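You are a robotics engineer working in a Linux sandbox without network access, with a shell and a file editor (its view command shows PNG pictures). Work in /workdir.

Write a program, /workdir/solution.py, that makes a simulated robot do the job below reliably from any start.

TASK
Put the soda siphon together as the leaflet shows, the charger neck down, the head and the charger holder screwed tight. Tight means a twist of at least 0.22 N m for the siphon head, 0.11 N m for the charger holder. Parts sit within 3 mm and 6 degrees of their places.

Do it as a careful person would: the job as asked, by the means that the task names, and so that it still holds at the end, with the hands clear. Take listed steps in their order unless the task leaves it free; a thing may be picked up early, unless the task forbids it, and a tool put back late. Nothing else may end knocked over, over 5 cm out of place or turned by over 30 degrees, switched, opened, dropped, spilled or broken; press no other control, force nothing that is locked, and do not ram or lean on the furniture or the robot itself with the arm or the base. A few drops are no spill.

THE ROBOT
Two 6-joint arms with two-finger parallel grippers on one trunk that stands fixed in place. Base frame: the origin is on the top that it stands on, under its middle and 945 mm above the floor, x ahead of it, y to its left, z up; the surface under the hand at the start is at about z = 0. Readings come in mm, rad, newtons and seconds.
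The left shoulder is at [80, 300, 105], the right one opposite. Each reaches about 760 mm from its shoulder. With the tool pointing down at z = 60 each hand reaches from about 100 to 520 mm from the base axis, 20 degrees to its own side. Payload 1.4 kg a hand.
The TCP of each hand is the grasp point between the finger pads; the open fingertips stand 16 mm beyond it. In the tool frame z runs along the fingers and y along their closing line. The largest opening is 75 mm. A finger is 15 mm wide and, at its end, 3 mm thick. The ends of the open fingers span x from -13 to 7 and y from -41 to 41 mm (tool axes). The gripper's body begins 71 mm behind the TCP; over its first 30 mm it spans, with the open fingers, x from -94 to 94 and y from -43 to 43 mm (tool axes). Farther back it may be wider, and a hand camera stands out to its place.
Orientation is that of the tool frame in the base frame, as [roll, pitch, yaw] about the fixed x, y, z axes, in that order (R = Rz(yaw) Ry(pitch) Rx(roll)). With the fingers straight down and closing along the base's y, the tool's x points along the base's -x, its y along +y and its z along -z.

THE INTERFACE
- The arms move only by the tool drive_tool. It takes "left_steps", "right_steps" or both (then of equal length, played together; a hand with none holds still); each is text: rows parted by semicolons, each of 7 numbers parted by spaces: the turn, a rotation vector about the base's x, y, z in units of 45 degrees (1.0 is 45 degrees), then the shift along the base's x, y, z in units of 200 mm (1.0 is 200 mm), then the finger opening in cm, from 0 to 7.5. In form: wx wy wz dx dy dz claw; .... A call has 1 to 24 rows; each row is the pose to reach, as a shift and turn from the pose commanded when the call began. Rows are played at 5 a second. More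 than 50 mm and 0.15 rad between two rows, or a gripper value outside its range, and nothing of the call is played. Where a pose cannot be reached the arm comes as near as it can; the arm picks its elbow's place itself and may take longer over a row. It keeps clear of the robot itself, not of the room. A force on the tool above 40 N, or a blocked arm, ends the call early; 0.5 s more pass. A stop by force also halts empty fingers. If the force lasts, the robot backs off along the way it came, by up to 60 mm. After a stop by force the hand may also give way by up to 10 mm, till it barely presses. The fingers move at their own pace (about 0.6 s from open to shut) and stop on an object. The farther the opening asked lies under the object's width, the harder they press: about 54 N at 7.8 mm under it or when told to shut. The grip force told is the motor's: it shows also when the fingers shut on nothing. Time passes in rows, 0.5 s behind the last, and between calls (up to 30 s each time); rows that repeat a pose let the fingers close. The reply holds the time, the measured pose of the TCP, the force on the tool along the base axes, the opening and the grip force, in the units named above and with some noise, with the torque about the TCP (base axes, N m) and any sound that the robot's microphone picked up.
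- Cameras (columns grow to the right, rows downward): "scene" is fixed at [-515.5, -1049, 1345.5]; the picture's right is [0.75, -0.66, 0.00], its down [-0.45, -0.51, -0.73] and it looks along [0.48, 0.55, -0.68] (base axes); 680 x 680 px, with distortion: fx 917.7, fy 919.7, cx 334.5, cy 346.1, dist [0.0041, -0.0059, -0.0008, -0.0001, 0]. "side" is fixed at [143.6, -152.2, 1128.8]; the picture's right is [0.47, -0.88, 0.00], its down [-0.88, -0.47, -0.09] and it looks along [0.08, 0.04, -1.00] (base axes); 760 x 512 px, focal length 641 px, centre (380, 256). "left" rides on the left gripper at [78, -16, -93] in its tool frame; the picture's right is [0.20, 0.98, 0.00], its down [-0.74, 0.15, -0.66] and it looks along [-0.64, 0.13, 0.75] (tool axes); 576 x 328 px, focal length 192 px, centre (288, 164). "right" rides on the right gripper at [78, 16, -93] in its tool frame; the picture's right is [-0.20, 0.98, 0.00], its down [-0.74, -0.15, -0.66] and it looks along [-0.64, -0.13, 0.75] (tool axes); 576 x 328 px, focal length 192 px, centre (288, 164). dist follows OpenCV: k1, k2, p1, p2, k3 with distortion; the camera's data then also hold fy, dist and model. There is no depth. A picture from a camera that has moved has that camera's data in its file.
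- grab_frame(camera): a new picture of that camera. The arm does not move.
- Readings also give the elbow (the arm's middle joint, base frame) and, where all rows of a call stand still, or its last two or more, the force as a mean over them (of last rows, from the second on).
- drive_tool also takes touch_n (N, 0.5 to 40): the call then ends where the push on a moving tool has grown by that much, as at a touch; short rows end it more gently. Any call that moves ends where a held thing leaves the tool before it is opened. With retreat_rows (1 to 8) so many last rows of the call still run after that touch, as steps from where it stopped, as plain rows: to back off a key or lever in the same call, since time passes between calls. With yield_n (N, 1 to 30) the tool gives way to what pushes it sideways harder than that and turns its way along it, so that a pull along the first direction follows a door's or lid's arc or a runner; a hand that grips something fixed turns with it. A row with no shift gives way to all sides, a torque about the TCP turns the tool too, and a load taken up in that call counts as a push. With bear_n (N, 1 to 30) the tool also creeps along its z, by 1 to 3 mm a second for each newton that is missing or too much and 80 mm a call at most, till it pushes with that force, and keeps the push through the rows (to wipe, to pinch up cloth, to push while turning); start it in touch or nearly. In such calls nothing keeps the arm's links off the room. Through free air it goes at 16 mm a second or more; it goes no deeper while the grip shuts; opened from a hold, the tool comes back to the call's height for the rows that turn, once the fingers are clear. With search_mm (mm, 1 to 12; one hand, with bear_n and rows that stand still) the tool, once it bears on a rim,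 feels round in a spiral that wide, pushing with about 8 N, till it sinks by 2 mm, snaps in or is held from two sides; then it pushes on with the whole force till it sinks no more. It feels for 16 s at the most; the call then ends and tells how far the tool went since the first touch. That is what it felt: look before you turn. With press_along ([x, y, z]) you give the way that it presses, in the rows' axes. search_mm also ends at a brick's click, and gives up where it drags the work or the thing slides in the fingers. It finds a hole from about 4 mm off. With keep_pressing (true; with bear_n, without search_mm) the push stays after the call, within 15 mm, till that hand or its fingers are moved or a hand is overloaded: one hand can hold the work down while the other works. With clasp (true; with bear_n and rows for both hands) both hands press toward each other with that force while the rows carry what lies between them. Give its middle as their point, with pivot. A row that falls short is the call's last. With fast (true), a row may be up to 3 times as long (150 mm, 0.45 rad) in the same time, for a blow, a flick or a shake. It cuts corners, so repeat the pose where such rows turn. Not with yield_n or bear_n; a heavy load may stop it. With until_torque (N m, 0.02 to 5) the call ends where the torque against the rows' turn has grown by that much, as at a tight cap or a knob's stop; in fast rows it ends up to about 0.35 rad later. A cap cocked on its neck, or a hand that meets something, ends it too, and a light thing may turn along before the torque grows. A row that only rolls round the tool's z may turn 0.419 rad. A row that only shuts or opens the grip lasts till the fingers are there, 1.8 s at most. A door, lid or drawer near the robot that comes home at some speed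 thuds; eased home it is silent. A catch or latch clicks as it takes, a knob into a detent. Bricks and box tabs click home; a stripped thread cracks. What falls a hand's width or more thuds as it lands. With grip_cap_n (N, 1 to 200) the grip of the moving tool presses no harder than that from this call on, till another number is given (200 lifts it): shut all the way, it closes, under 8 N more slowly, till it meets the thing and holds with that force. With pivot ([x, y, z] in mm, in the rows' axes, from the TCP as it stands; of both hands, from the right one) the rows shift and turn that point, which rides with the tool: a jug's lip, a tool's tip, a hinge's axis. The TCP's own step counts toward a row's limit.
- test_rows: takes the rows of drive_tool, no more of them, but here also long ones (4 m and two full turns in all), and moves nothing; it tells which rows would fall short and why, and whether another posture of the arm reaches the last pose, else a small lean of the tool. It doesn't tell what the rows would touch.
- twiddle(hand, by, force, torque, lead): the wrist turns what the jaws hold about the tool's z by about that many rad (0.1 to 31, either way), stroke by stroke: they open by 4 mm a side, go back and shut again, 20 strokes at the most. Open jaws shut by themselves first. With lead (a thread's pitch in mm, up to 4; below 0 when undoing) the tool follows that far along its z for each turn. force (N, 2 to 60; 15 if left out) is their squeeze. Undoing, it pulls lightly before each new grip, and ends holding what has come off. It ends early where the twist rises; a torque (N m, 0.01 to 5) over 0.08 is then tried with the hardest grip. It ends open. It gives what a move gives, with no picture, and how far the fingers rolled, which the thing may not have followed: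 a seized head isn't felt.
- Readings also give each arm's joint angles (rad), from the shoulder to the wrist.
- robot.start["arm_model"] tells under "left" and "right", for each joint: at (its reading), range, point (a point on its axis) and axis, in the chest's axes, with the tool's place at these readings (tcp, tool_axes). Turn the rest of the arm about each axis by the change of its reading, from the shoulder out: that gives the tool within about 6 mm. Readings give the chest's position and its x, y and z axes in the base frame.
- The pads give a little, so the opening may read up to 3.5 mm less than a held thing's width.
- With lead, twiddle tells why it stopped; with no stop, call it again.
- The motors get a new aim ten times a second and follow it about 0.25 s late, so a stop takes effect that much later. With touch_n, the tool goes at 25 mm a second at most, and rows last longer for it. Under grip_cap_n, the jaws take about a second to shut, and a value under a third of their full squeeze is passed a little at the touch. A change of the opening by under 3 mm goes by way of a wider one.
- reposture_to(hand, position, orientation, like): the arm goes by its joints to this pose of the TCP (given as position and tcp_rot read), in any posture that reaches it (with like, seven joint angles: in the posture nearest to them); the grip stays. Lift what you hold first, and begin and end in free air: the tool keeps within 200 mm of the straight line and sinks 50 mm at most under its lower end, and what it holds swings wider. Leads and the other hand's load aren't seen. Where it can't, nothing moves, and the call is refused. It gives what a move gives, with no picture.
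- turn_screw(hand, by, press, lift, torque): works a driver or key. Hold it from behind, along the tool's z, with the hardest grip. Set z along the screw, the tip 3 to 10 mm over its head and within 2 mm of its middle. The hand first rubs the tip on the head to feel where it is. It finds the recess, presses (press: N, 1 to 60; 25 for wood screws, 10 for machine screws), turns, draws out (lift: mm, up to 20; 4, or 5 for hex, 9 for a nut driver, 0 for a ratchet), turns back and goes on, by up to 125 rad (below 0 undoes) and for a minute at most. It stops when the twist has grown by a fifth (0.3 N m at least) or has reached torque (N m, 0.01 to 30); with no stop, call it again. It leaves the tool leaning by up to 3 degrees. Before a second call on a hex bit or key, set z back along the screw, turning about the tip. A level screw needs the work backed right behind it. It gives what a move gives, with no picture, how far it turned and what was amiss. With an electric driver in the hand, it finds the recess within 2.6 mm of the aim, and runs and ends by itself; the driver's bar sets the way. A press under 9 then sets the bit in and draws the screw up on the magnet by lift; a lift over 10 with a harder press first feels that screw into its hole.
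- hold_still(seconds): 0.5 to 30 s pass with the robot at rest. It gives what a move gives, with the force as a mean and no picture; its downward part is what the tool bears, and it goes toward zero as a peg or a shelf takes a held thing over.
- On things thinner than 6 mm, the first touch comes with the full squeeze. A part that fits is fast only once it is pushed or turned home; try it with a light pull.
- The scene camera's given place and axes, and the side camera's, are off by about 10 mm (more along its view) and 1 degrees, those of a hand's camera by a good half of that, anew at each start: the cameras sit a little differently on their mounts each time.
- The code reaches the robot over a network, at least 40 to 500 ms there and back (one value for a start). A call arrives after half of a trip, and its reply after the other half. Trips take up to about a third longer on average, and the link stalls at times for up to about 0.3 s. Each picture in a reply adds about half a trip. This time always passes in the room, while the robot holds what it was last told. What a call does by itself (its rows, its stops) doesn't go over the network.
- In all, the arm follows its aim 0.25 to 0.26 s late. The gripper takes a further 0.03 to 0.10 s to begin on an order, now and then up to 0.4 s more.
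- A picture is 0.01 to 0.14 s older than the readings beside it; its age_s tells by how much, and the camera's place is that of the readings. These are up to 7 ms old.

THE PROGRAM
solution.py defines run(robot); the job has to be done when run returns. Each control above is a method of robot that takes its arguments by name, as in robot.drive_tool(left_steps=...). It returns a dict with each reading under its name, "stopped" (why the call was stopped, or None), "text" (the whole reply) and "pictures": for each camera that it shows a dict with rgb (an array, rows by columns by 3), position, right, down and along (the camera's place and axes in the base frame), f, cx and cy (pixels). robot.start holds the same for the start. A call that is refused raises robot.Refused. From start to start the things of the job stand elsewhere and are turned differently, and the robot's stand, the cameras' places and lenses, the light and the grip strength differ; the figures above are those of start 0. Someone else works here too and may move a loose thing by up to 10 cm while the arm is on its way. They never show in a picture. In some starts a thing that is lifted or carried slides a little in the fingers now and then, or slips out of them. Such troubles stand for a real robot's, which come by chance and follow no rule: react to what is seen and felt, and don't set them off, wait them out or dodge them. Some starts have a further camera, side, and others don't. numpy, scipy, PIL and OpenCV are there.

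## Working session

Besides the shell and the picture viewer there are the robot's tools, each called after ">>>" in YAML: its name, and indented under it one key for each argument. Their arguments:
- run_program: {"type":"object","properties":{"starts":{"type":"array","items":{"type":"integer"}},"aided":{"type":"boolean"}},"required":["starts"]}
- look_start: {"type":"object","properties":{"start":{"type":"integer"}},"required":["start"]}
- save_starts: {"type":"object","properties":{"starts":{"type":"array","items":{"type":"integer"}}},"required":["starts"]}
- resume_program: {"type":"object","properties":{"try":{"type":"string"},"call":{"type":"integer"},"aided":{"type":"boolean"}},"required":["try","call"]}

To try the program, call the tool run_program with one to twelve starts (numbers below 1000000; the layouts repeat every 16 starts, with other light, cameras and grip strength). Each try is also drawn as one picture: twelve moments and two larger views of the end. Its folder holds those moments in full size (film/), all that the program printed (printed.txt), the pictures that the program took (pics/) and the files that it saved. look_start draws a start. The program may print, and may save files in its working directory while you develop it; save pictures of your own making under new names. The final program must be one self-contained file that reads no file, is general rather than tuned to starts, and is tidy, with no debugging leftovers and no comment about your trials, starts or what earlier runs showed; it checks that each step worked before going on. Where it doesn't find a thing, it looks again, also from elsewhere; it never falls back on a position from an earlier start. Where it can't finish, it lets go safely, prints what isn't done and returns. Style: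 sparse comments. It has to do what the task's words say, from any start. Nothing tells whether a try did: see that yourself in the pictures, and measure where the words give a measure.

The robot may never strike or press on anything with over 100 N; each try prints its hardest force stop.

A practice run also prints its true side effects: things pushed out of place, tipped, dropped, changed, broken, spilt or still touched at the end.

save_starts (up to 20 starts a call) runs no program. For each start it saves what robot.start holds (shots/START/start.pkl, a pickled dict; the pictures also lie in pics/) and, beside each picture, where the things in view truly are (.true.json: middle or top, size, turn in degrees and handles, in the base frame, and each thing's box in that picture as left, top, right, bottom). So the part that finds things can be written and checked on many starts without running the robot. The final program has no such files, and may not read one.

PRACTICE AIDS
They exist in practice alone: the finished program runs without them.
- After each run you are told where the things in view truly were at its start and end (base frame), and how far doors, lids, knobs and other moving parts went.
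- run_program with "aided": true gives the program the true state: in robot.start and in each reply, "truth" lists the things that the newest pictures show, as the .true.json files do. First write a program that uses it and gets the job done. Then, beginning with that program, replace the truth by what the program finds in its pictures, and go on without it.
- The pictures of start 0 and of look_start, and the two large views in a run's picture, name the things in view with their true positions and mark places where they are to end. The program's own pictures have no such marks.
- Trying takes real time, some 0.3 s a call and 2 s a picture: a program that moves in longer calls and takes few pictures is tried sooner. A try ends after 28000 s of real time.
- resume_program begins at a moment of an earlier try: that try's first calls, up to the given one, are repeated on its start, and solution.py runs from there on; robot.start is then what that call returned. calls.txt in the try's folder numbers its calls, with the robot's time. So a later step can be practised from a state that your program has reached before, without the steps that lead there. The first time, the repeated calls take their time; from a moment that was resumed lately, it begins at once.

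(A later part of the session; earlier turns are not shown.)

```bash
cd /workdir; cat src/b_vision.py
```

```text
# ---------------------------------------------------------------- round parts in pictures

class Shape:
    """A solid of revolution: (radius, height) from the bottom up, the heights of its creases, its top holes."""

    def __init__(self, profile, creases=(), holes=()):
        self.profile = np.array(profile, float)
        self.creases, self.holes = tuple(creases), tuple(holes)
        self.radius, self.height = self.profile.max(0)

    def radius_at(self, z):
        heights = np.maximum.accumulate(self.profile[:, 1]) + 1e-6 * np.arange(len(self.profile))
        return np.interp(z, heights, self.profile[:, 0], left=-99, right=-99)

    def gap(self, r, z):
        """About the distance of points (radius, height) from the surface; below 0 inside."""
        a, b = self.profile[:-1], self.profile[1:]
        r, z = r[..., None], z[..., None]
        h = np.maximum(a[:, 1] - z, z - b[:, 1])
        return corner_gap(r - np.maximum(a[:, 0], b[:, 0]), h).min(-1)

    def topped(self, part, z):
        """This shape with another one set into or onto it, its lower end at height z."""
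        upper = part.profile + [0, z]
        if part.profile[0, 0] > self.radius_at(z + 1):
            joint = [self.profile[self.profile[:, 1] < z], [(self.radius_at(z - 0.01), z)], upper]
        else:
            joint = [self.profile, [(part.radius_at(self.height - z - 1), self.height)],
                     upper[upper[:, 1] > self.height - 0.01]]
        profile = np.vstack(joint)
        profile = profile[np.r_[True, norm(np.diff(profile, axis=0)) > 0.05]]
        return Shape(profile, self.creases + tuple(c + z for c in part.creases), part.holes)

    def lying(self, azimuth):
        """Pose on its side, its middle over the origin and its top toward `azimuth`."""
        slopes = span(0.2, 0.002)[:, None]
        heights = (self.profile[:, 0] * np.cos(slopes) - (self.profile[:, 1] - self.height / 2) * np.sin(slopes)).max(1)
        axis = unit(level(azimuth) + UP * np.tan(slopes[heights.argmin()]))
        return UP * heights.min() - axis * self.height / 2, axis

    @lru_cache(3000)
    def outline(self, out, up, step):
        """Visible edge points and their tangents for an eye `out` along x from the axis and `up` above the bottom."""
        P = np.vstack([[0, self.profile[0, 1]], self.profile, [0, self.height]])
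        d = np.diff(P, axis=0)
        length = norm(d)
        nr, nz = d[:, 1] / length, -d[:, 0] / length
        cos = (P[:-1, 0] - nz * (up - P[:-1, 1]) / np.maximum(nr, 1e-9)) / out
        points, tangents = [np.zeros((0, 3))], [np.zeros((0, 3))]
        for k in np.flatnonzero((nr > 1e-3) & (np.abs(cos) < 1)):
            n = max(1, round(length[k] / step))
            rz = P[k] + ((np.arange(n) + 0.5) / n)[:, None] * d[k]
            for sign in (1, -1):
                lift = np.array([[cos[k], sign * np.sqrt(1 - cos[k] ** 2), 0], UP])
                points.append(rz @ lift)
                tangents.append(np.tile(d[k] @ lift / length[k], (n, 1)))
        rings = [(*P[k], k) for k in range(1, len(P) - 1)]
        if up > self.height + 0.15 * out:
            rings += [(r, self.height, 0) for r in self.holes]
        for r, z, k in rings:
            n = max(8, int(2 * np.pi * r / step))
            a = (np.arange(n) + 0.5) * 2 * np.pi / n
            if k:
                below, above = (nr[j] * (out * np.cos(a) - r) + nz[j] * (up - z) > 0 for j in (k - 1, k))
                convex = d[k - 1, 0] * d[k, 1] > d[k - 1, 1] * d[k, 0]
                crease = any(abs(z - c) < 0.01 for c in self.creases)
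                a = a[((below ^ above) & convex) | (below & above & crease)]
            points.append(r * level(a) + z * UP)
            tangents.append(level(a + np.pi / 2))
        X, T = np.vstack(points), np.vstack(tangents)
        ray = X[:, None] + unit([out, 0, up] - X)[:, None] * np.geomspace(1.5, 2.5 * self.radius + 20, 14)[:, None]
        seen = (np.hypot(ray[..., 0], ray[..., 1]) > self.radius_at(ray[..., 2]) - 0.3).all(1)
        return X[seen], T[seen]


BOTTLE = Shape([(42, 0), (42, 5), (40, 9.5), (29.1, 9.7), (29, 138.4), (28.2, 145.3), (26.9, 149.9), (23.7, 156.3),
                (20.7, 160.4), (17.4, 164.7), (17.3, 178), (16.2, 180)], [9.7], [12.3])
SLEEVE = Shape([(11, 0), (11, 50.7), (15.8, 50.7), (15.8, 59)], [50.7, 59], [4.8])
RISER = Shape([(3.5, 0), (3.5, 160.8), (14.3, 160.8), (14.3, 170)])
HEAD = Shape([(23.1, 0), (23.1, 29.4), (21.7, 40.4), (16.9, 46.5), (12.4, 46.6), (12.4, 63.5)], [46.6], [9.3])
CHARGER = Shape([(4, 0), (4, 8), (9, 16), (9, 60), (8.1, 62.9), (6.1, 64.5)])
HOLDER = Shape([(16.7, 0), (16.7, 55), (16, 58.4), (14.6, 61.3), (9.8, 63.8), (4, 65)])
HEAD_WITH_LEVER = Shape([(23, 0), (23, 8), (55, 8), (55, 45), (20, 45), (17, 49), (13, 49), (13, 64)])
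WHOLE = (-1, 999)

FINGER = np.array([(7.7, 0, 15.7), (-6.8, 0, 11.9), (-48.1, 0, -45), (7.4, 1.95, 17.35), (7.7, 7.3, -12.95),
                   (7.8, 22, -48), (8, 29, -60), (8, 0, -72), (8, 29, -72), (-60, 0, -70)])
FINGER_EDGES = [(0, 1, 3), (1, 2, 14), (3, 4, 7), (4, 5, 10)]
HOUSING = grid((-80, 12), (-60, 60), (-66, -110))


def finger_corners(opening):
    return [(FINGER + [0, opening / 2, 0]) * [1, s, 1] for s in (1, -1)]


DIRECTIONS, SLIDE = 12, 12
TINTS = np.array([[1 / 3, 1 / 3, 1 / 3], [1, -1, 0], [0, 1, -1]]).T


@cache
def slides(reach):
    return grid(span(reach, 1), span(reach, 1))


def in_sight(eye, X, balls, solids):
    """Which lines from `eye` to X miss all balls and solids."""
    ray, length = unit(X - eye), norm(X - eye)[:, None]
    to = balls[:, :3] - eye[..., None, :]
    t = dot(ray[:, None], to)
    clear = ~((dot(to, to) - t ** 2 < balls[:, 3] ** 2) & (t > 0) & (t < length)).any(1)
    for solid in solids:
        middle, size = solid.bounds()
        t = dot(middle - eye, ray)[:, None]
        near = np.flatnonzero(norm(eye + t * ray - middle) < size)
        t = np.clip(t + np.linspace(-size, size, 40), 0, length - 3)[near]
        clear[near] &= solid.gap(X[near, None] + (t - length[near])[..., None] * ray[near, None]).min(1) > 0.7
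    return clear


class View:
    """One picture with its camera: `eye` is its place, the rows of R are right, down and along."""

    def __init__(self, picture):
        self.eye = np.array(picture['position'], float)
        self.R = turn(rotvec(np.array([picture[k] for k in ('right', 'down', 'along')], float)))
        self.focal = np.array([picture['f'], picture.get('fy', picture['f'])])
        self.centre = np.array([picture['cx'], picture['cy']]) - 0.5
        self.rgb = cv2.GaussianBlur(np.asarray(picture['rgb'], np.float32) + 12, (0, 0), 0.7)
        self.free = np.ones(self.rgb.shape[:2], np.float32)
        self.balls, self.solids, self.white = np.zeros((0, 4)), [], None

    def pixels(self, X):
        local = (X - self.eye) @ self.R.T
        return local[..., :2] / np.maximum(local[..., 2:], 1) * self.focal + self.centre

    def ground(self, uv, z):
        """Where pixels' rays meet the level plane at height z; far off where they miss it."""
        ray = np.c_[(uv - self.centre) / self.focal, np.ones(len(uv))] @ self.R
        t = (z - self.eye[2]) / ray[:, 2:]
        return self.eye + ray * np.where(t > 0, t, 1e4)

    def normals(self, X, T):
        d = unit(self.pixels(X + 0.01 * T) - self.pixels(X))
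        return np.stack([-d[..., 1], d[..., 0]], -1)

    def cover(self, X):
        hull = cv2.convexHull(np.round(self.pixels(X)).astype(np.int32))
        cv2.fillConvexPoly(self.free, hull, 0)
        cv2.polylines(self.free, [hull], True, 0, 4)

    @staticmethod
    def read(image, uv):
        flat = uv.reshape(len(uv), -1, 2).astype(np.float32)
        parts = [cv2.remap(image, flat[i:i + 30000], None, cv2.INTER_LINEAR) for i in range(0, len(flat), 30000)]
        return np.concatenate(parts).reshape(uv.shape[:-1] + image.shape[2:])

    def open_at(self, uv):
        inside = ((uv > 2) & (uv < np.array(self.free.shape[::-1]) - 3)).all(-1)
        return inside & (self.read(self.free, uv) > 0.99)

    def likeness(self, rgb, colour):
        """Near 1 for that colour: brightness and two hues beside the counter's, then their spreads."""
        tint = np.log(np.maximum(rgb, 1) / self.white) @ TINTS
        return np.exp(-(norm((tint - colour[0]) / colour[1]) / 1.5) ** 4)

    def unblocked(self, X):
        return in_sight(self.eye, X, self.balls, self.solids)

    @cached_property
    def edge_maps(self):
        """For each edge direction: near 1 on a clear edge, about 0 in clutter. The last map is `free`."""
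        soft = np.log(cv2.GaussianBlur(self.rgb, (0, 0), 0.8))
        gx, gy = (cv2.Sobel(soft, -1, i, 1 - i) / 8 for i in (1, 0))
        xx, xy, yy, maps = dot(gx, gx), dot(gx, gy), dot(gy, gy), []
        for c, s, _ in level(np.arange(DIRECTIONS) * np.pi / DIRECTIONS).tolist():
            a = np.abs(xx * c * c + 2 * xy * c * s + yy * s * s)
            a, b = np.sqrt(a), np.sqrt(np.abs(xx + yy - a))
            maps.append((a - b) / (a + b + 0.03) * self.free)
        return np.pad(maps + [self.free], ((0, 0), (2 * SLIDE,) * 2, (2 * SLIDE,) * 2))

    def sweep(self, uv, n, reach):
        """How well edge points fit the picture when slid by up to `reach` whole pixels: slides and scores."""
        windows = sliding_window_view(self.edge_maps, (2 * reach + 1,) * 2, (1, 2))
        direction = np.round(bearing(n) / np.pi * DIRECTIONS).astype(int) % DIRECTIONS
        u, v = np.clip(np.round(uv).astype(int) + 2 * SLIDE - reach, 0, np.array(windows.shape[2:0:-1]) - 1).T
        score = windows[direction, v, u].sum(0) / (windows[-1, v, u].sum(0) + 0.1 * len(uv) + 5)
        return slides(reach), score.T.ravel()

    def nearest_edges(self, uv, n, reach):
        """Offset along n to the likeliest edge within `reach` pixels, and its weight."""
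        offsets = span(reach + 1, 0.5)
        line = uv[:, None] + offsets[:, None] * n[:, None]
        strip = sum(self.read(self.rgb, line + k * n[:, None, ::-1] * [1, -1]) for k in (-1, 0, 1)) / 3
        g = norm((strip[:, 2:] - strip[:, :-2]) / (strip.mean(1, keepdims=True) + 1))
        before, mid, after, offsets = g[:, :-2], g[:, 1:-1], g[:, 2:], offsets[2:-2]
        merit = ((mid >= before) & (mid > after)) * mid / (mid + 0.06) * np.exp(-(offsets / reach) ** 2)
        i = merit.argmax(1)
        a, b, c, merit = (v[np.arange(len(i)), i] for v in (before, mid, after, merit))
        fine = 0.25 * np.clip((a - c) / np.minimum(a - 2 * b + c, -1e-9), -1, 1)
        return offsets[i] + fine, (merit > 0) * b ** 2 / (b ** 2 + 0.04 ** 2)

    def edge_points(self, shape, p, axis, heights=WHOLE, grain=1.0):
        up = (self.eye - p) @ axis
        out = self.eye - p - up * axis
        R = np.array([unit(out), skew(axis) @ unit(out), axis])
        out, up = max(round(norm(out) / grain), 1) * grain, round(up / grain) * grain
        reach = np.hypot(out, up - (max(heights[0], 0) + min(heights[1], shape.height)) / 2)
        X, T = shape.outline(out, up, 2.5 * reach / self.focal[0])
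        keep = (X[:, 2] > heights[0]) & (X[:, 2] < heights[1])
        return X[keep] @ R + p, T[keep] @ R

    def visible(self, X, T):
        keep = ((X - self.eye) @ self.R[2] > 20) & self.unblocked(X)
        if len(X):
            keep &= self.open_at(self.pixels(X))
        return X[keep], T[keep]


@dataclass
class Sight:
    """A rigid model matched to a picture: turned by R about `pivot`, then shifted."""
    pivot: np.ndarray
    shift: np.ndarray = field(default_factory=lambda: np.zeros(3))
    R: np.ndarray = field(default_factory=lambda: np.eye(3))
    quality = merit = count = reach = girth = 0
    info = prior = p = axis = rest = None

    def moved(self, X):
        return (X - self.pivot) @ self.R.T + self.pivot + self.shift

    def at(self, z):
        return self.p + z * self.axis


def refine(view, model, sight, prior, reaches=(4, 3, 2, 2, 1.5, 1.5)):
    """Pull a model onto the picture's edges. `model(sight)` gives its edge points and tangents."""
    sight.prior = prior
    for reach in reaches:
        X, T = view.visible(*model(sight))
        if len(X) < 10:
            sight.quality = 0
            break
        n, local = view.normals(X, T), (X - view.eye) @ view.R.T
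        offset, weight = view.nearest_edges(view.pixels(X), n, reach)
        g = n * view.focal / local[:, 2:]
        g = np.c_[g, -dot(g, local[:, :2]) / local[:, 2]] @ view.R
        A = np.c_[g, np.cross(X - sight.pivot - sight.shift, g)]
        state, step = np.r_[sight.shift, rotvec(sight.R)], np.zeros(6)
        for _ in range(5):
            miss = offset - A @ step
            w = weight / (1 + (miss / (0.25 * reach + 0.1)) ** 2) ** 2 * min(3, 300 / len(X))
            sight.info = A.T @ (A * w[:, None])
            step = np.linalg.solve(sight.info + prior, A.T @ (w * offset) - prior @ state)
        sight.shift, sight.R = sight.shift + step[:3], turn(step[3:]) @ sight.R
        sight.quality, sight.count = float(np.mean(weight * np.exp(-(miss / 0.7) ** 2))), len(X)
    return sight


def match(view, model, pivot, doubt, lean_doubt, tries=3):
    """Search round a model's expected pose, which is uncertain by `doubt` mm and `lean_doubt` rad."""
    X, T = model(Sight(pivot))
    keep = view.unblocked(X)
    X, T = X[keep], T[keep]
    ray, depth = unit(pivot - view.eye), (pivot - view.eye) @ view.R[2]
    if len(X) < 10 or depth < 30:
        return Sight(pivot)
    X, T = X[::len(X) // 100 + 1], T[::len(X) // 100 + 1]
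    n, pixel = view.normals(X, T), depth / view.focal[0]
    size = np.clip(np.ptp(view.pixels(X), axis=0).max() / 2, 5, 90)
    reach = int(min(SLIDE, 2.5 * doubt / pixel + 1))
    tiles = span(2.4 * doubt, (2 * reach + 1) * pixel)
    places = grid(tiles, tiles, span(2 * doubt, max(2.0 / size * depth, doubt / 2))) @ [view.R[0], view.R[1], ray]
    found = []
    for roll in span(2 * lean_doubt, max(3.0 / size, lean_doubt)):
        R = turn(roll * ray)
        for place in places[(norm(places) < 2.6 * doubt) & (places @ view.R[2] > -0.6 * depth)]:
            slide, score = view.sweep(view.pixels((X - pivot) @ R.T + pivot + place), n, reach)
            best = np.argsort(-score)[:12]
            shifts = place + slide[best] @ view.R[:2] * (depth + place @ view.R[2]) / view.focal[0]
            score = score[best] - 0.01 * (dot(shifts, shifts) / doubt ** 2 + (roll / lean_doubt) ** 2)
            found += zip(score, shifts, [R] * 12)
    prior = np.diag([doubt ** -2.0] * 3 + [lean_doubt ** -2.0] * 3)
    starts, sights = [], []
    for _, shift, R in sorted(found, key=lambda f: -f[0])[:500]:
        if len(starts) < tries and all(norm(across(shift - s, ray)) > 2.5 * pixel or norm(shift - s) > 3 / size * depth
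                                       for s in starts):
            starts.append(shift)
            sights.append(refine(view, model, Sight(pivot, shift, R), prior))
    return max(sights, key=lambda s: s.quality * s.count / (s.count + 15) - 0.005 * dot(s.shift, s.shift) / doubt ** 2)


def find_round(view, shape, p, axis, doubt, lean_doubt, heights=WHOLE):
    def model(sight):
        return view.edge_points(shape, sight.moved(p), sight.R @ axis, heights)

    X, _ = view.visible(*view.edge_points(shape, p, axis, heights))
    pivot = p + axis * (np.mean((X - p) @ axis) if len(X) else shape.height / 2)
    sight = match(view, model, pivot, doubt, lean_doubt)
    sight.p, sight.axis = sight.moved(p), sight.R @ axis
    sight.girth = np.median(norm(across(X - p, axis))) if len(X) else 1
    return sight


def colour_match(view, part, sight):
    """The share of a sighted part that has the part's colour."""
    z = np.linspace(*part.coloured, 5)[:, None, None]
    side = unit(np.cross(sight.axis, sight.pivot - view.eye)) * np.array([[-0.6], [0], [0.6]])
    X = (sight.at(z) + side * part.shape.radius_at(z)).reshape(-1, 3)
    X = view.visible(X, X)[0]
    return view.likeness(view.read(view.rgb, view.pixels(X)), part.colour).mean() if len(X) > 2 else 0.5


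def scan(view, part, rests, within, tries=4):
    """Sightings of a part that rests in one of the poses `rests`, shifted over the counter to places `within`."""
    tint = cv2.dilate(cv2.blur(view.likeness(view.rgb, part.colour), (3, 3)), np.ones((5, 5))) * view.free
    tile, mark = 2 * SLIDE + 1, np.mean(part.coloured)
    corners = grid(*(np.linspace(0, n - tile, n // tile + 1).astype(int) for n in tint.shape[::-1]))
    tint = sliding_window_view(tint, (tile, tile))[corners[:, 1], corners[:, 0]].swapaxes(1, 2).reshape(len(corners), -1)
    tiles, tint = corners[tint.max(1) > 0.5] + SLIDE, tint[tint.max(1) > 0.5]
    found = []
    for foot, axis, heights in rests:
        X = view.ground(tiles, foot[2] + mark * axis[2])
        near = np.flatnonzero((norm(X - view.eye) < 650) & within(X))
        for i in near[view.unblocked(X[near])]:
            E, T = view.edge_points(part.shape, X[i] - mark * axis, axis, heights, grain=20)
            E, T = E[::len(E) // 70 + 1], T[::len(E) // 70 + 1]
            slide, score = view.sweep(view.pixels(E), view.normals(E, T), SLIDE)
            j = (score * tint[i]).argmax()
            found.append((score[j] * tint[i, j], view.ground(tiles[i] + slide[j:j + 1], X[i, 2])[0], axis, heights))
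    sights = []
    for _, middle, axis, heights in sorted(found, key=lambda f: -f[0])[:tries]:
        p, doubt = middle - mark * axis, 0.025 * norm(middle - view.eye)
        sight = refine(view, lambda s: view.edge_points(part.shape, s.moved(p), s.R @ axis, heights),
                       Sight(middle), np.diag([doubt ** -2.0] * 3 + [(4 * DEG) ** -2] * 3))
        sight.p, sight.axis, sight.rest = sight.moved(p), sight.R @ axis, (p, axis, heights)
        sight.merit = sight.quality * sight.count / (sight.count + 12) * min(1, 2 * colour_match(view, part, sight))
        sight.reach = norm(middle - view.eye)
        sights.append(sight)
    return sights


def frame_score(view, corners, places, slack):
    """How well a rectangle's edges fit the picture at each place (x, y, turn), within `slack` pixels."""
    sides = np.roll(corners, -1, 0) - corners
    X = (corners[:, None] + np.linspace(0.05, 0.95, 10)[:, None] * sides[:, None]).reshape(-1, 3)
    R = np.swapaxes(turn(places[:, 2:] * UP), 1, 2)
    X, T = X @ R + places[:, None] * [1, 1, 0], np.repeat(unit(sides), 10, 0) @ R
    maps = np.array([cv2.dilate(m, np.ones((2 * slack + 1,) * 2)) - cv2.blur(np.abs(m), (25, 25))
                     for m in view.edge_maps[:-1]]) * view.edge_maps[-1]
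    direction = np.round(bearing(view.normals(X, T)) / np.pi * DIRECTIONS).astype(int) % DIRECTIONS
    u, v = np.moveaxis(np.clip(view.pixels(X) + 2 * SLIDE + 0.5, 0, np.array(maps.shape[:0:-1]) - 1).astype(int), -1, 0)
    return (maps[direction, v, u] * ((X - view.eye) @ view.R[2] > 50)).sum(1)


def finger_outline(opening):
    X, T = [], []
    for corners in finger_corners(opening):
        for a, b, n in FINGER_EDGES:
            X.append(corners[a] + np.linspace(0.12, 0.88, n)[:, None] * (corners[b] - corners[a]))
            T.append(np.tile(unit(corners[b] - corners[a]), (n, 1)))
    return np.vstack(X), np.vstack(T)


def find_fingers(view):
    """Match the open fingers in a view whose camera is given in tool axes."""
    X, T = finger_outline(FULL_OPEN)
    n, shifts = view.normals(X, T), grid(span(11, 1), span(11, 1), span(22, 2)) @ view.R
    u, v = np.moveaxis(np.round(view.pixels(X + shifts[:, None])).astype(int) + 2 * SLIDE, -1, 0)
    score = view.edge_maps[np.round(bearing(n) / np.pi * DIRECTIONS).astype(int) % DIRECTIONS, v, u].mean(1)
    sight = Sight(view.eye, shifts[score.argmax()])
    prior = np.diag([8.0 ** -2] * 3 + [(0.5 * DEG) ** -2] * 3)
    return refine(view, lambda s: (s.moved(X), T @ s.R.T), sight, prior)
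```

```bash
cd /workdir; cat src/c_world.py
```

```text
# ---------------------------------------------------------------- what is where

CAMERA_AT = np.array([77.9, -15.7, -93.1])
CAMERA_AXES = turn(rotvec([[0.2031, 0.9792, 0], [-0.7385, 0.153, -0.6567], [-0.643, 0.1334, 0.7542]]))
JOINT_OFFSET = np.array([0.9, 0.9, 0.9, 1.2, 1.8, 1.8]) * DEG
JOINT_PLAY = np.array([0.35, 0.3, 0.3, 0.5, 0.7, 0.7]) * DEG
GATE = 6
BLOCK_HALF = np.array([75.0, 30, 26])
MAST = np.c_[beads((0, 0, 110), (-165, 0, 630), 18), np.full(18, 32.0)]


class Arm:
    """`error` holds what the joint readings lack: six lasting offsets, then six of passing play.

    The soft joints have to be commanded by `lead` beyond the readings that they are to come to."""

    def __init__(self, name, side, first):
        self.name, self.side, self.slot = name, side, slice(first, first + 12)
        self.error, self.lead = np.zeros(12), np.zeros(6)
        self.eye = CAMERA_AT * [1, side, 1]
        self.lens = np.diag([side, 1, 1]) @ CAMERA_AXES @ np.diag([1, side, 1])
        self.opening = self.width = FULL_OPEN
        self.read = self.command = self.force = self.torque = None
        self.white = self.part = self.grip = self.way_out = None
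        self.calibrated = False

    @property
    def bias(self):
        return self.error[:6] + self.error[6:]

    @property
    def q(self):
        return self.read + self.bias

    @property
    def aim(self):
        return self.command - self.lead + self.bias

    @property
    def pressing(self):
        return self.force[2] > 7 or norm(self.force[:2]) > 10

    def pose(self):
        return forward(self.q, self.side)

    def balls(self):
        X, radii = arm_balls(self.q, self.side, self.width)
        return np.c_[X.reshape(-1, 3), np.resize(radii, X.size // 3)]

    def gaze(self, X):
        p, R = self.pose()
        return unit(X - p - R @ self.eye)

    def solve(self, p, R):
        return inverse(p, R, self.side, self.bias)

    def reaching(self, p, R):
        return self.solve(p, R)[0]

    def supposed_at(self, q):
        return suppose(self, read=q - self.bias)

    def correct(self, step):
        self.error += step


class Part:
    """A round part; while `arm` carries it, its pose is kept in tool axes."""

    def __init__(self, name, shape, colour=None, coloured=None, p=None):
        self.name, self.shape, self.hull = name, shape, shape
        self.colour, self.coloured, self.shown = colour, coloured, WHOLE
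        self.p, self.axis = p, UP
        self.arm = self.slot = None
        self.lost = False

    def frame(self):
        return self.arm.pose() if self.arm else (np.zeros(3), np.eye(3))

    def pose(self):
        p, R = self.frame()
        return p + R @ self.p, R @ self.axis

    def at(self, z):
        p, axis = self.pose()
        return p + z * axis

    def bounds(self):
        return self.at(self.shape.height / 2), np.hypot(self.shape.height / 2, self.shape.radius) + 1

    def gap(self, X, hull=False):
        p, axis = self.pose()
        return (self.hull if hull else self.shape).gap(norm(across(X - p, axis)), (X - p) @ axis)

    def balls(self):
        """Balls that cover the part, from its lower end up, in the frame that its pose is kept in."""
        ring, balls = level(np.arange(8) * np.pi / 4) @ (turn(swing(UP, self.axis))).T, []
        for z in np.linspace(4, self.hull.height - 4, int(self.hull.height / 13)):
            radius = self.hull.radius_at(z) + 1
            size = min(radius, z + 10, 31)
            middles = self.p + z * self.axis + (ring * (radius - size) if radius - size > 5 else np.zeros((1, 3)))
            balls.append(np.c_[middles, np.full(len(middles), size)])
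        return np.vstack(balls)

    def correct(self, step):
        if self.p is not None:
            self.p, self.axis = self.p + step[:3], turn(step[3:]) @ self.axis


class Box:
    lost = False

    def __init__(self, *half):
        self.half = np.array(half, float)
        self.p = self.R = self.slot = None

    def bounds(self):
        return self.p, norm(self.half)

    def gap(self, X, hull=False):
        d = np.abs((X - self.p) @ self.R) - self.half
        return norm(np.maximum(d, 0)) + np.minimum(d.max(-1), 0)

    def correct(self, step):
        if self.p is not None:
            self.p = self.p + across(step[:3], UP)


def carry(twist, source, target):
    """A shift and turn (6 rows) about `source`, restated about `target`."""
    return np.vstack([twist[:3] - skew(target - source) @ twist[3:], twist[3:]])


class Belief:
    """One Kalman filter over the arms' joint errors and the parts' poses."""

    def __init__(self, arms, parts):
        self.bodies = list(arms) + list(parts)
        self.P = np.diag(np.r_[JOINT_OFFSET, JOINT_PLAY, JOINT_OFFSET, JOINT_PLAY, np.zeros(6 * len(parts))] ** 2)
        for i, part in enumerate(parts):
            part.slot = slice(24 + 6 * i, 30 + 6 * i)

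    def reset(self, part, shift, lean, about=0):
        """Forget a part's past: its point at height `about` is known to `shift`, its axis to `lean`."""
        self.P[part.slot] = self.P[:, part.slot] = 0
        self.loosen(part, shift, lean, about)

    def tie(self, box, part):
        """A box's place is from now on corrected along with a part's."""
        self.P[box.slot] = self.P[part.slot]
        self.P[:, box.slot] = self.P[:, part.slot]

    def loosen(self, part, shift, lean, about=0):
        L = carry(np.diag(np.r_[np.ones(3) * shift, np.ones(3) * lean]), about * part.axis, np.zeros(3))
        self.P[part.slot, part.slot] += L @ L.T

    def wander(self, arm, travel):
        play = slice(arm.slot.start + 6, arm.slot.stop)
        keep = np.exp(-travel / 0.25)
        arm.error[6:] *= keep
        self.P[play] *= keep[:, None]
        self.P[:, play] *= keep
        self.P[play, play] += np.diag(JOINT_PLAY ** 2 * (1 - keep ** 2) + np.minimum(0.5 * travel, 0.1 * DEG) ** 2)

    def twist(self, body, X):
        """How a body moves at X with the filter's state."""
        H = np.zeros((6, len(self.P)))
        if isinstance(body, Arm):
            H[:, body.slot] = np.tile(carry(jacobian(body.q, body.side), body.pose()[0], X), 2)
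            return H
        H[:, body.slot] = carry(np.kron(np.eye(2), body.frame()[1]), body.at(0), X)
        return H + self.twist(body.arm, X) if body.arm else H

    def spread(self, a, b, X, axis=UP):
        """Covariance of two bodies' relative shift at X and their relative lean."""
        H = self.twist(a, X) - self.twist(b, X)
        H[3:] = across(H[3:].T, axis).T
        return H @ self.P @ H.T

    def doubt(self, a, b, X, axis=UP):
        C = self.spread(a, b, X, axis)
        return tuple(np.sqrt(np.linalg.eigvalsh(C[i:i + 3, i:i + 3])[-1]) for i in (0, 3))

    def update(self, H, miss, noise, gate=np.inf):
        S = np.linalg.inv(H @ self.P @ H.T + noise)
        surprise = np.sqrt(miss @ S @ miss)
        if surprise < gate:
            K = self.P @ H.T @ S
            self.P -= K @ H @ self.P
            self.P = (self.P + self.P.T) / 2
            for body in self.bodies:
                body.correct((K @ miss)[body.slot])
        return surprise

    def observe(self, arm, part, sight, eye, gate):
        ray, reach = unit(sight.pivot - eye), norm(sight.pivot - eye)
        along, sideways = np.outer(ray, ray), np.eye(3) - np.outer(ray, ray)
        noise = np.linalg.inv(sight.info + np.diag([1e-5] * 3 + [1.0] * 3))
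        miss = noise @ (sight.info + sight.prior) @ np.r_[sight.shift, rotvec(sight.R)]
        noise[:3, :3] += (0.0015 * reach) ** 2 * sideways + (0.4 / sight.girth * reach) ** 2 * along
        noise[3:, 3:] += (0.25 * DEG) ** 2 * along + (1.0 * DEG) ** 2 * sideways
        return self.update(self.twist(part, sight.pivot) - self.twist(arm, sight.pivot), miss, noise, gate)


class World:
    def __init__(self):
        self.left, self.right = self.arms = Arm('left', 1, 0), Arm('right', -1, 12)
        self.bottle, self.sleeve, self.riser, self.head, self.charger, self.holder = self.parts = (
            Part('bottle', BOTTLE, ((-0.45, 0, 0.02), (0.45, 0.08, 0.08)), (25, 130)),
            Part('measuring sleeve', SLEEVE, ((0, -0.02, -0.02), (0.5, 0.08, 0.08)), (8, 48)),
            Part('riser tube', RISER, ((-0.6, -0.5, -0.5), (0.6, 0.22, 0.18)), (162, 169)),
            Part('siphon head', HEAD, ((-1.25, 0, -0.03), (0.5, 0.1, 0.1)), (6, 36)),
            Part('charger', CHARGER, ((-0.7, 0.22, 0.7), (0.6, 0.13, 0.22)), (26, 58)),
            Part('charger holder', HOLDER, ((-0.8, 0.95, 0.03), (0.6, 0.3, 0.15)), (10, 54)))
        self.head.hull = HEAD_WITH_LEVER
        self.block, self.leaflet = self.boxes = Box(*BLOCK_HALF), Box(157, 218, 46)
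        self.belief = Belief(self.arms, self.parts + self.boxes)
        self.stands = [Part('stand', Shape([(r, 0), (r, 100)]), p=np.array(p, float))
                       for r, p in ((52, ARM_BASE), (52, ARM_BASE * [1, -1, 1]), (54, (0, 0, 0)))]
        self.readings = None

    def other(self, arm):
        return self.right if arm is self.left else self.left

    def solids(self, *but):
        return [s for s in (*self.parts, *self.boxes, *self.stands) if s.p is not None and s not in but]

    def blockers(self, *but):
        return [s for s in self.solids(*but) if not s.lost]

    def note(self, reply):
        self.readings = {name: value for name, value in reply.items() if name != 'pictures'}
        for arm in self.arms:
            read = np.array(reply[arm.name + '_joint angles'], float)[[0, 1, 3, 4, 5, 6]]
            if arm.read is not None:
                self.belief.wander(arm, np.maximum(np.abs(read - arm.read) - 0.001, 0))
            arm.read, arm.width = read, reply[arm.name + '_gripper_width']
            arm.force, arm.torque = (np.array(reply[arm.name + key], float) for key in ('_force', '_ft_torque'))

    def hand_view(self, arm, picture):
        """A hand's picture. The camera's seat on the hand is settled by how it sees the open fingers."""
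        view = View(picture)
        view.eye, view.R = arm.eye, arm.lens
        if not arm.calibrated and arm.width > FULL_OPEN - 1:
            sight = find_fingers(view)
            if sight.quality > 0.5:
                arm.eye, arm.lens, arm.calibrated = arm.eye - sight.R.T @ sight.shift, arm.lens @ sight.R, True
            view = View(picture)
            view.eye, view.R = arm.eye, arm.lens
        for piece in finger_corners(arm.width) + [HOUSING]:
            view.cover(piece)
        self.aim(arm, view)
        return view

    def aim(self, arm, view, part=None):
        """Give a hand's picture its camera's present place, and tell it what stands in the way."""
        p, R = arm.pose()
        view.eye, view.R, view.white = p + R @ arm.eye, arm.lens @ R.T, arm.white
        view.balls = np.vstack([self.other(arm).balls(), arm.balls()[:2 * UPPER_BALLS], MAST])
        view.solids = self.blockers(part)

    def sight(self, arm, view, part):
        self.aim(arm, view, part)
        p, axis = part.pose()
        doubt, lean = self.belief.doubt(part, arm, part.at(np.clip(part.shown, 0, part.shape.height).mean()), axis)
        return find_round(view, part.shape, p, axis, doubt + 1.5, lean + 1.0 * DEG, part.shown)

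    def see(self, arm, view, part, stricter=0):
        """Look for a part where it is believed to be; if it is there, learn from it."""
        sight = self.sight(arm, view, part)
        sure = part.arm or part is self.bottle and sight.count > 60
        good = sight.quality > (0.38 if sure else 0.44) + stricter and sight.count >= 20
        return good and self.belief.observe(arm, part, sight, view.eye, GATE) < GATE

    def unsettle(self, part, shift, lean):
        """Allow that a part has slid between the jaws, or else over the counter."""
        if part.arm:
            self.belief.loosen(part, shift * np.array([1, 0.1, 1]), lean * np.array([0.1, 1, 0.1]), -part.p @ part.axis)
        else:
            self.belief.loosen(part, shift * np.array([1, 1, 0.1]), lean * np.array([0.1, 0.1, 1]), part.shape.height / 2)

    def follow(self, arm, view, part):
        """Like `see`, but the part may have slid a little."""
        if self.see(arm, view, part):
            return True
        kept = self.belief.P.copy()
        self.unsettle(part, 6, 8 * DEG)
        seen = self.see(arm, view, part, 0.1)
        if not seen:
            self.belief.P = kept
        return seen
```

```bash
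cd /workdir; cat src/d_motion.py
```

```text
# ---------------------------------------------------------------- moving about

ROW_SHIFT, ROW_TURN, MOST_ROWS = 36.0, 0.12, 24
CEILING = 205.0


def strides(p, R):
    """Shift and turn between the poses that follow each other along the last pose axis."""
    cos = (dot(R[..., 1:, :, :], R[..., :-1, :, :]).sum(-1) - 1) / 2
    return norm(np.diff(p, axis=-2)), np.arccos(np.clip(cos, -1, 1))


class Rig(World):
    def __init__(self, robot):
        super().__init__()
        self.robot, self.random = robot, np.random.default_rng(0)
        self.note(robot.start)
        for arm in self.arms:
            arm.command = arm.read

    def picture(self, arm):
        return self.robot.grab_frame(camera=arm.name)['pictures'][arm.name]

    def look(self, arm, *parts):
        """Take a picture by hand; returns those of the parts that are seen about where they should be."""
        view = self.hand_view(arm, self.picture(arm))
        return [part for part in parts if self.follow(arm, view, part)]

    def drive(self, arm, commands, openings, **options):
        """One call of the robot; tells whether all its rows were played."""
        (p0, R0), (p, R) = forward(arm.command, arm.side), forward(commands, arm.side)
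        table = np.c_[rotvec(R @ R0.T) / (45 * DEG), (p - p0) / 200, np.array(openings) / 10]
        steps = '; '.join(' '.join(f'{x:.5f}' for x in row) for row in table)
        try:
            reply = self.robot.drive_tool(**{arm.name + '_steps': steps}, **options)
        except self.robot.Refused as refusal:
            raise Trouble(f'a move of the {arm.name} arm was refused: {refusal}') from None
        self.note(reply)
        short = reply['stopped'] or 'out of reach' in reply['text']
        if reply['stopped']:
            arm.lead = np.zeros(6)
        arm.command = arm.read + arm.lead if short else commands[-1]
        for hand in self.arms:
            if hand.part and hand.opening == 0 and hand.width < hand.grip.width - 7:
                raise Trouble(f'the {self.lose(hand).name} slipped out of the {hand.name} hand')
        if reply['stopped']:
            raise Trouble(reply['stopped'])
        return not short

    def play(self, arm, path, keep=0.8, openings=None, **options):
        """Drive through joint angles. The arm rests short of its aim; all but `keep` of that is made up later."""
        path = np.asarray(path) - arm.bias
        commands = np.clip(path + arm.lead, JOINT_LOW, JOINT_HIGH)
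        openings = np.full(len(path), arm.opening) if openings is None else np.array(openings, float)
        arm.opening = openings[-1]
        calls = np.array_split(np.arange(len(path)), -(-len(path) // MOST_ROWS))
        if all(self.drive(arm, commands[rows], openings[rows], **options) for rows in calls) and keep < 1:
            arm.lead = arm.command - arm.read - keep * np.clip(path[-1] - arm.read, -DEG, DEG)

    def ease(self, arm):
        """Take the command back to where the arm is, so that it presses on nothing and nothing springs."""
        rows = min(int(np.abs(arm.command - arm.read).max() / (1.5 * DEG)) + 1, MOST_ROWS)
        arm.lead = np.zeros(6)
        self.drive(arm, beads(arm.command, arm.read, rows + 1)[1:], [arm.opening] * rows)

    def glide(self, arm, p, R=None, step=ROW_SHIFT, about=None, **options):
        """Go toward a pose as far as the arm reaches; the point `about` (else the TCP) goes straight."""
        p0, R0 = arm.pose()
        R = R0 if R is None else R
        lever = np.zeros(3) if about is None else R0.T @ (about - p0)
        w = rotvec(R @ R0.T)
        n = int(max((norm(p - p0) + norm(lever) * norm(w) / 2) / step, norm(w) / ROW_TURN)) + 1
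        t = np.arange(1, n + 1)[:, None] / n
        Rs = turn(t * w) @ R0
        q, room = arm.solve((p0 + R0 @ lever) * (1 - t) + (p + R @ lever) * t - Rs @ lever, Rs)
        within = np.minimum.accumulate(room) > -0.12
        if within.any():
            self.play(arm, q[within], **options)

    def nudge(self, arm, shift, **options):
        self.glide(arm, arm.pose()[0] + shift, **options)

    def jaws(self, arm, opening, **options):
        self.play(arm, [arm.aim] * 2, 1, [opening] * 2, **options)

    def settle(self, arm, p, R, about=None, within=0.35):
        """Glide to a pose and repeat that until the readings agree, or the hand meets something."""
        lever = np.zeros(3) if about is None else arm.pose()[1].T @ (about - arm.pose()[0])
        for _ in range(4):
            self.glide(arm, p, R, 8, about, keep=0.35)
            if arm.pressing:
                return self.ease(arm)
            at, turned = arm.pose()
            about = at + turned @ lever
            if norm((about - p - R @ lever) * [1, 1, 0.3]) < within:
                return

    def attach(self, arm, part):
        """The jaws have shut on a part and so centred it."""
        p, R = arm.pose()
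        z = -arm.grip.p @ arm.grip.axis
        held, part.axis = R.T @ (part.at(z) - p) * [1, 0, 1], unit(R.T @ part.axis * [1, 0, 1])
        part.p, part.arm, arm.part = held - z * part.axis, arm, part
        self.belief.reset(part, np.array([1.5, 0.5, 1.5]), np.array([1, 2, 1]) * DEG, z)

    def detach(self, arm):
        part = arm.part
        part.p, part.axis = part.pose()
        part.arm = arm.part = None
        self.belief.reset(part, 4, 3 * DEG, part.shape.height / 2)
        return part

    def lose(self, arm):
        """What a hand held has fallen: onto the bottle if it was over it, else onto the counter."""
        part, arm.lead = self.detach(arm), np.zeros(6)
        over = part is not self.bottle and norm(across(part.p - self.bottle.p, UP)) < 25
        part.p, part.lost = np.r_[part.p[:2], min(part.p[2], self.bottle.hull.height - 25) * over], True
        return part

    def gaps(self, arm, q, opening=None, load=None, touching=()):
        """For each pose and each ball of the arm, the distance to the nearest thing.

        The hand may meet what is in `touching`, and its fingers may then come down to the counter."""
        X, radii = arm_balls(q, arm.side, arm.width if opening is None else opening, load)
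        floor = X[..., 2] - 4
        floor[..., BODY_BALLS:] += 26 if touching else 14
        gap = np.minimum(ball_gap(X, np.vstack([self.other(arm).balls(), MAST])), floor)
        gap = np.minimum(gap, np.minimum(670 - X[..., 0], 720 - np.abs(X[..., 1])))
        for solid in self.solids(arm.part):
            middle, size = solid.bounds()
            near = norm(X - middle) - radii < size + 70
            near[..., :UPPER_BALLS] &= solid is not self.stands[arm is self.right]
            near[..., LINK_BALLS:] &= solid not in touching
            gap[near] = np.minimum(gap[near], solid.gap(X[near], hull=True))
        own = norm(X[..., LINK_BALLS:, None, :] - X[..., None, :UPPER_BALLS:2, :]).min(-1) - 46
        gap[..., LINK_BALLS:] = np.minimum(gap[..., LINK_BALLS:], own)
        return gap - radii

    def route(self, arm, goal):
        """Joint angles of a short way that keeps well clear: above loose things, but with the bottle upright and low."""
        load, start, heavy = arm.part.balls() if arm.part else None, arm.q, arm.part is self.bottle
        ends, end_gaps = arm_balls(np.array([start, goal]), arm.side, arm.width, load)[0], self.gaps(
            arm, np.array([start, goal]), load=load)

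        def through(vias, n):
            stops = np.concatenate([[[start]] * len(vias), vias, [[goal]] * len(vias)], 1)
            t = np.sin(np.arange(n)[:, None] / n * np.pi / 2) ** 2
            legs = stops[:, :-1, None] * (1 - t) + stops[:, 1:, None] * t
            q = np.concatenate([legs.reshape(len(vias), -1, 6), stops[:, -1:]], 1)
            p, R = forward(q, arm.side)
            if heavy:
                R = turn(swing(R @ arm.part.axis, UP)) @ R
            exact, room = arm.solve(p, R)
            return exact if heavy else q, p, R, room

        def spare(q, wanted):
            """The gap beyond the wanted one, of which less is asked near a tight start or goal."""
            away = norm(arm_balls(q, arm.side, arm.width, load)[0][..., None, :, :] - ends)
            need = np.minimum(wanted, (end_gaps - 3 + wanted / 80 * away).min(-2))
            return (self.gaps(arm, q, load=load) - need).min(-1)

        def cost(vias):
            q, p, R, room = through(vias, 8)
            shift, swung = strides(p, R)
            lowest = p[..., 2] + (-20 if load is None else np.minimum(R[..., 2, :] @ arm.part.p, -20))
            price = 1 + (np.abs(lowest - 35) if heavy else np.maximum(CEILING - lowest, 0)) / 40
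            price += 50 * (room < 0.02) + 1000 * np.maximum(-room, 0) + (np.minimum(spare(q, 40), 0) / -9) ** 3
            return ((shift + 120 * swung) * (price[:, 1:] + price[:, :-1])).sum(1)

        size = min(np.abs(goal - start).max(), 0.5)
        feet, turned = forward(np.array([start, goal]), arm.side)
        for attempt in range(6):
            best = arm.reaching(feet + 30 * attempt * UP, turned) if attempt % 2 else beads(start, goal, 4)[1:3]
            for spread in np.geomspace(0.5 * size + 0.2 * attempt, 0.08 * size + 0.01, 5 + 4 * attempt):
                noise = spread * self.random.normal(size=(32, 1, 6)) + spread * self.random.normal(size=(32, 2, 6)) / 2
                vias = np.clip(best + noise * (np.arange(32) > 0)[:, None, None], JOINT_LOW, JOINT_HIGH)
                best = vias[cost(vias).argmin()]
            q, p, R, room = (x[0] for x in through(best[None], 80))
            if spare(q, 14 - 1.5 * attempt).min() >= 0 and room.min() > min(0, room[0], room[-1]) - 0.03:
                shift, swung = strides(p, R)
                pace = np.maximum(shift / ROW_SHIFT, swung / ROW_TURN) * (2 if heavy else 1)
                along = np.r_[0, np.cumsum(pace)]
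                marks = np.linspace(0, along[-1], int(along[-1]) + 2)[1:]
                return np.stack([np.interp(marks, along, angle) for angle in q.T], 1)
        raise Trouble(f'no clear way for the {arm.name} arm')

    def travel(self, arm, goal, opening=None):
        if opening is not None:
            arm.opening = opening
        if np.abs(goal - arm.q).max() < 3 * DEG and (arm.part or abs(arm.opening - arm.width) < 3):
            return
        for _ in range(3):
            with suppose(arm, width=max(arm.width, arm.opening)):
                path = self.route(arm, goal)
            self.play(arm, path)
            if norm(forward(goal, arm.side)[0] - arm.pose()[0]) < 30:
                return
        raise Trouble(f'the {arm.name} arm does not get through')

    def viewpoint(self, arm, X, reaches, dips, merit, *targets):
        """Joint angles from which the hand's camera has X in plain view; `merit` rates the line of sight."""
        azimuth, reach, dip, off = grid(span(np.pi, 10 * DEG), reaches, np.array(dips) * DEG, [0, 9 * DEG, 18 * DEG]).T
        ray = level(azimuth) * np.cos(dip)[:, None] - UP * np.sin(dip)[:, None]
        eye, R = X - ray * reach[:, None], slanted(level(azimuth), 49 * DEG - dip + off)
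        q, room = arm.solve(eye - R @ arm.eye, R)
        ok = np.flatnonzero(room > 0.06)
        gap = self.gaps(arm, q[ok], FULL_OPEN).min(-1)
        ok, gap = ok[gap > 15], gap[gap > 15]
        if not len(ok):
            raise Trouble(f'the {arm.name} hand finds no place to look from')
        blockers = np.vstack([self.other(arm).balls(), MAST]), self.blockers(*targets)
        seen = sum(in_sight(eye[ok], X + dz * UP + 0 * eye[ok], *blockers) for dz in (-12, 0, 12))
        score = seen - (np.maximum(45 - gap, 0) / 20) ** 2 - reach[ok] / 100 - 0.1 * norm(q[ok] - arm.q) - off[ok]
        return q[ok[(score + 2 * np.minimum(room[ok], 0.2) + merit(ray[ok])).argmax()]]

    def rise(self, arm):
        p, R = arm.pose()
        self.glide(arm, np.r_[p[:2], max(p[2], 215)], slanted(unit(across(-R[:, 0], UP)), 25 * DEG))

    def withdraw(self, arm):
        """Open the jaws and take the fingers away from what they are round."""
        if arm.way_out is not None:
            if arm.opening == 0:
                with suppress(Trouble):
                    self.ease(arm)
            for _ in range(2):
                if arm.opening < arm.grip.opening or arm.width < arm.grip.opening - 5:
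                    with suppress(Trouble):
                        self.jaws(arm, arm.grip.opening)
            way_out, arm.way_out = arm.way_out, None
            self.nudge(arm, arm.pose()[1] @ way_out, step=18)

    def parked(self, arm):
        return arm.reaching(np.array([280.0, 330 * arm.side, 300]), slanted(level(0.0), 45 * DEG))

    def park(self, *arms):
        for arm in arms:
            self.withdraw(arm)
        for arm in arms[:-1]:
            with suppress(Trouble):
                self.travel(arm, self.parked(arm), FULL_OPEN)
        for arm in arms[::-1]:
            self.travel(arm, self.parked(arm), FULL_OPEN)
```

```bash
cd /workdir; cat src/e_search.py
```

```text
# ---------------------------------------------------------------- finding things

TOUR = np.array([[5, -15, 94, 82, 116, 87], [38, -7, 86, 79, 88, -6], [70, -1, 82, 80, 70, 59],
                 [77, -6, 87, 81, 96, -86], [84, -3, 100, 76, 139, -109], [30, -39, 120, 82, 120, -110]]) * DEG
COUNTER = grid(np.arange(0, 450, 15.0), np.arange(-400, 450, 15.0), [0.0])
FRINGES = np.array([(x, side * y, 0.0) for x, y in ((40, 140), (480, 170), (260, 500)) for side in (1, -1)])
HOLE_PITCH = 50
BLOCK_TOP = np.array([(1, 1, 2), (-1, 1, 2), (-1, -1, 2), (1, -1, 2)]) * BLOCK_HALF
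BOARD = np.array([(-95.0, 210, 1), (-95, -210, 1), (53, -210, 267), (53, 210, 267)])


def on_counter(X):
    return (X[:, 0] > -70) & (X[:, 0] < 620) & (np.abs(X[:, 1]) < 650)


def unlike(rays, earlier):
    """How far lines of sight differ from those used earlier."""
    return 2 * np.minimum(norm(rays[:, None] - np.array(earlier)).min(1), 1) if earlier else 0


@dataclass
class Shot:
    arm: Arm
    readings: dict
    picture: dict
    sights: dict


class Finder(Rig):
    def rests(self, part, fallen):
        """The poses that a part may rest in over the origin: foot, axis and the heights that show."""
        sunk = {self.riser: 6, self.charger: 36}.get(part)
        rests = [(sunk * UP, UP, (2 * BLOCK_HALF[2] + 1 - sunk, 999)) if sunk else (0 * UP, UP, WHOLE)]
        if fallen:
            azimuths = np.linspace(0, 2 * np.pi, int(min(part.shape.height / 2.4, 60)), endpoint=False)
            rests += [(*part.shape.lying(a), WHOLE) for a in azimuths]
            if part is self.sleeve:
                rests.append((part.shape.height * UP, -UP, WHOLE))
            if part is self.charger:
                rests += [(rests[0][0], unit(UP + 0.35 * ahead), rests[0][2]) for ahead in level(np.arange(8) * np.pi / 4)]
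        return rests

    def shoot(self, arm, parts, fallen, within=on_counter):
        shot = Shot(arm, self.readings, self.picture(arm), {})
        view = self.hand_view(arm, shot.picture)
        bare = view.visible(COUNTER, COUNTER)[0]
        if len(bare) > 100 or len(bare) and arm.white is None:
            arm.white = view.white = np.median(view.read(view.rgb, view.pixels(bare)), 0)
        for part in parts:
            shot.sights[part] = [] if view.white is None else scan(view, part, self.rests(part, fallen), within)
        return shot

    def tour(self, parts, fallen):
        """Let both hands look over the whole counter."""
        shots = []
        for arm in self.arms:
            for q in TOUR[self.gaps(arm, TOUR).min(-1) > 15]:
                self.travel(arm, q)
                shots.append(self.shoot(arm, parts, fallen))
            self.park(arm)
        return shots

    def replay(self, shots):
        now = self.readings
        for i, shot in enumerate(shots):
            self.note(shot.readings)
            yield i, shot.arm, self.hand_view(shot.arm, shot.picture)
        self.note(now)

    def agree(self, shots, part):
        """Put a part where its sightings agree best; returns the numbers of the shots that bear that out."""
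        found = [(i, s) for i, shot in enumerate(shots) for s in shot.sights[part] if s.merit > 0.3]
        if not found:
            return []
        number, merit, reach, foot, axis = map(np.array, zip(*((i, s.merit, s.reach, *s.rest[:2]) for i, s in found)))
        middle = foot + axis * np.mean(part.coloured)
        apart = norm(middle[:, None] - middle) / (0.13 * np.hypot(reach[:, None], reach))
        weight = np.exp(-apart ** 2 - (norm(axis[:, None] - axis) / 0.4) ** 2) * (merit - 0.3)
        support = np.array([(weight * (number == i)).max(1) for i in range(len(shots))]).T
        best = support.sum(1).argmax()
        if support[best].sum() < 0.3:
            return []
        weight = weight[best] / reach ** 2
        part.p, part.axis, part.shown = found[weight.argmax()][1].rest
        part.p = part.p + across(weight @ middle / weight.sum() - part.at(np.mean(part.coloured)), UP)
        self.rest(part, 20)
        return np.flatnonzero(support[best] > 0.03)

    def rest(self, part, doubt):
        """A part has come to rest on the counter or in the block, within `doubt` of where it is believed to be."""
        lying, lever = abs(part.axis[2]) < 0.5, part is self.head
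        lean = 8 if lying and lever else 4 if part.shown != WHOLE else 1.5 if lying or part is self.sleeve else 0.3
        shift = np.array([doubt, doubt, 3 if lying and lever else 0.5])
        self.belief.reset(part, shift, np.array([lean, lean, 10]) * DEG, np.mean(part.coloured) * lying)

    def find(self, shots, parts):
        """Find parts in shots, and measure them anew in the shots that show them; returns those still missing."""
        showing = {part: self.agree(shots, part) for part in parts}
        seen = set()
        for i, arm, view in self.replay(shots):
            seen |= {part for part in parts if i in showing[part] and self.see(arm, view, part)}
        for part in parts:
            part.lost = part not in seen
            if part.lost:
                part.p = None
        return [part for part in parts if part.lost]

    def fit_frame(self, shots, corners, places, steps):
        """The place (x, y, turn) of a rectangle: the best of those given, then of others round it."""
        for slack in (3, 1):
            score = sum(frame_score(view, corners, places, slack) for _, _, view in self.replay(shots))
            best = places[score.argmax()]
            places = best + grid(*(span(1.5 * step, step / 4) for step in steps))
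        return best

    def find_block(self, shots, part):
        x, y, offset, yaw = grid([-5, 0, 5], [-5, 0, 5], [0, HOLE_PITCH], span(np.pi, 4 * DEG)).T
        places = np.c_[part.p[:2] + np.c_[x, y] + offset[:, None] * level(yaw)[:, :2], yaw]
        x, y, yaw = self.fit_frame(shots, BLOCK_TOP, places, (4, 4, 3 * DEG))
        self.block.p, self.block.R = np.array([x, y, BLOCK_HALF[2]]), turn(yaw * UP)
        self.belief.tie(self.block, part)

    def find_leaflet(self, shots):
        places = grid(np.arange(380, 700, 16.0), span(500, 16), span(28 * DEG, 4 * DEG))
        x, y, yaw = self.fit_frame(shots, BOARD, places, (16, 16, 4 * DEG))
        self.leaflet.R = turn(yaw * UP) @ basis(unit(BOARD[3] - BOARD[0]), [0, -1, 0])
        self.leaflet.p = np.array([x, y, 0]) + turn(yaw * UP) @ BOARD.mean(0) + 40 * self.leaflet.R[:, 2]
        self.belief.tie(self.leaflet, self.bottle)

    def survey(self):
        for arm in self.arms:
            if arm.name in self.robot.start['pictures']:
                self.hand_view(arm, self.robot.start['pictures'][arm.name])
            self.rise(arm)
        for arm in self.arms:
            self.travel(arm, TOUR[0], FULL_OPEN)
        shots = self.tour(self.parts, False)
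        self.find(shots, self.parts)
        self.find_leaflet(shots)
        if not (self.riser.lost and self.charger.lost):
            self.find_block(shots, self.charger if self.riser.lost else self.riser)

    def peer(self, part, shots, spot):
        """Add shots of a spot on the counter, pausing after each hand's."""
        spot, rays = across(spot, UP), []
        for arm in sorted(self.arms, key=lambda a: -a.side * spot[1]):
            before = len(shots)
            for _ in range(2):
                with suppress(Trouble):
                    q = self.viewpoint(arm, spot + 20 * UP, [290, 340], [38, 50, 62, 74],
                                       lambda ray: unlike(ray, rays) - ray[:, 2])
                    self.travel(arm, q, FULL_OPEN)
                    shots.append(self.shoot(arm, [part], True, lambda X: norm(X - spot) < 280))
                    rays.append(arm.gaze(spot))
            if len(shots) > before:
                self.park(arm)
                yield

    def search(self, part, shots):
        """Add shots, pausing now and then: of a part's last place, the whole counter and its fringes."""
        followed = []

        def follow_up():
            clues = [s for shot in shots for s in shot.sights[part]
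                     if s.merit > 0.4 and all(norm(s.pivot - spot) > 50 for spot in followed)]
            if clues:
                followed.append(max(clues, key=lambda s: s.merit).pivot)
                yield from self.peer(part, shots, followed[-1])

        if part.p is not None and part is not self.bottle:
            yield from self.peer(part, shots, part.at(part.shape.height / 2))
            yield from follow_up()
        shots += self.tour([part], True)
        yield
        yield from follow_up()
        for spot in FRINGES if part is not self.bottle else ():
            yield from self.peer(part, shots, spot)
            yield from follow_up()

    def locate(self, part):
        shots = []
        if all(self.find(shots, [part]) for _ in self.search(part, shots)):
            raise Trouble(f'the {part.name} is nowhere to be seen')
        if part.shown != WHOLE and (self.block.p is None or self.block.gap(part.at(8)) > -8):
            self.find_block(shots, part)
```

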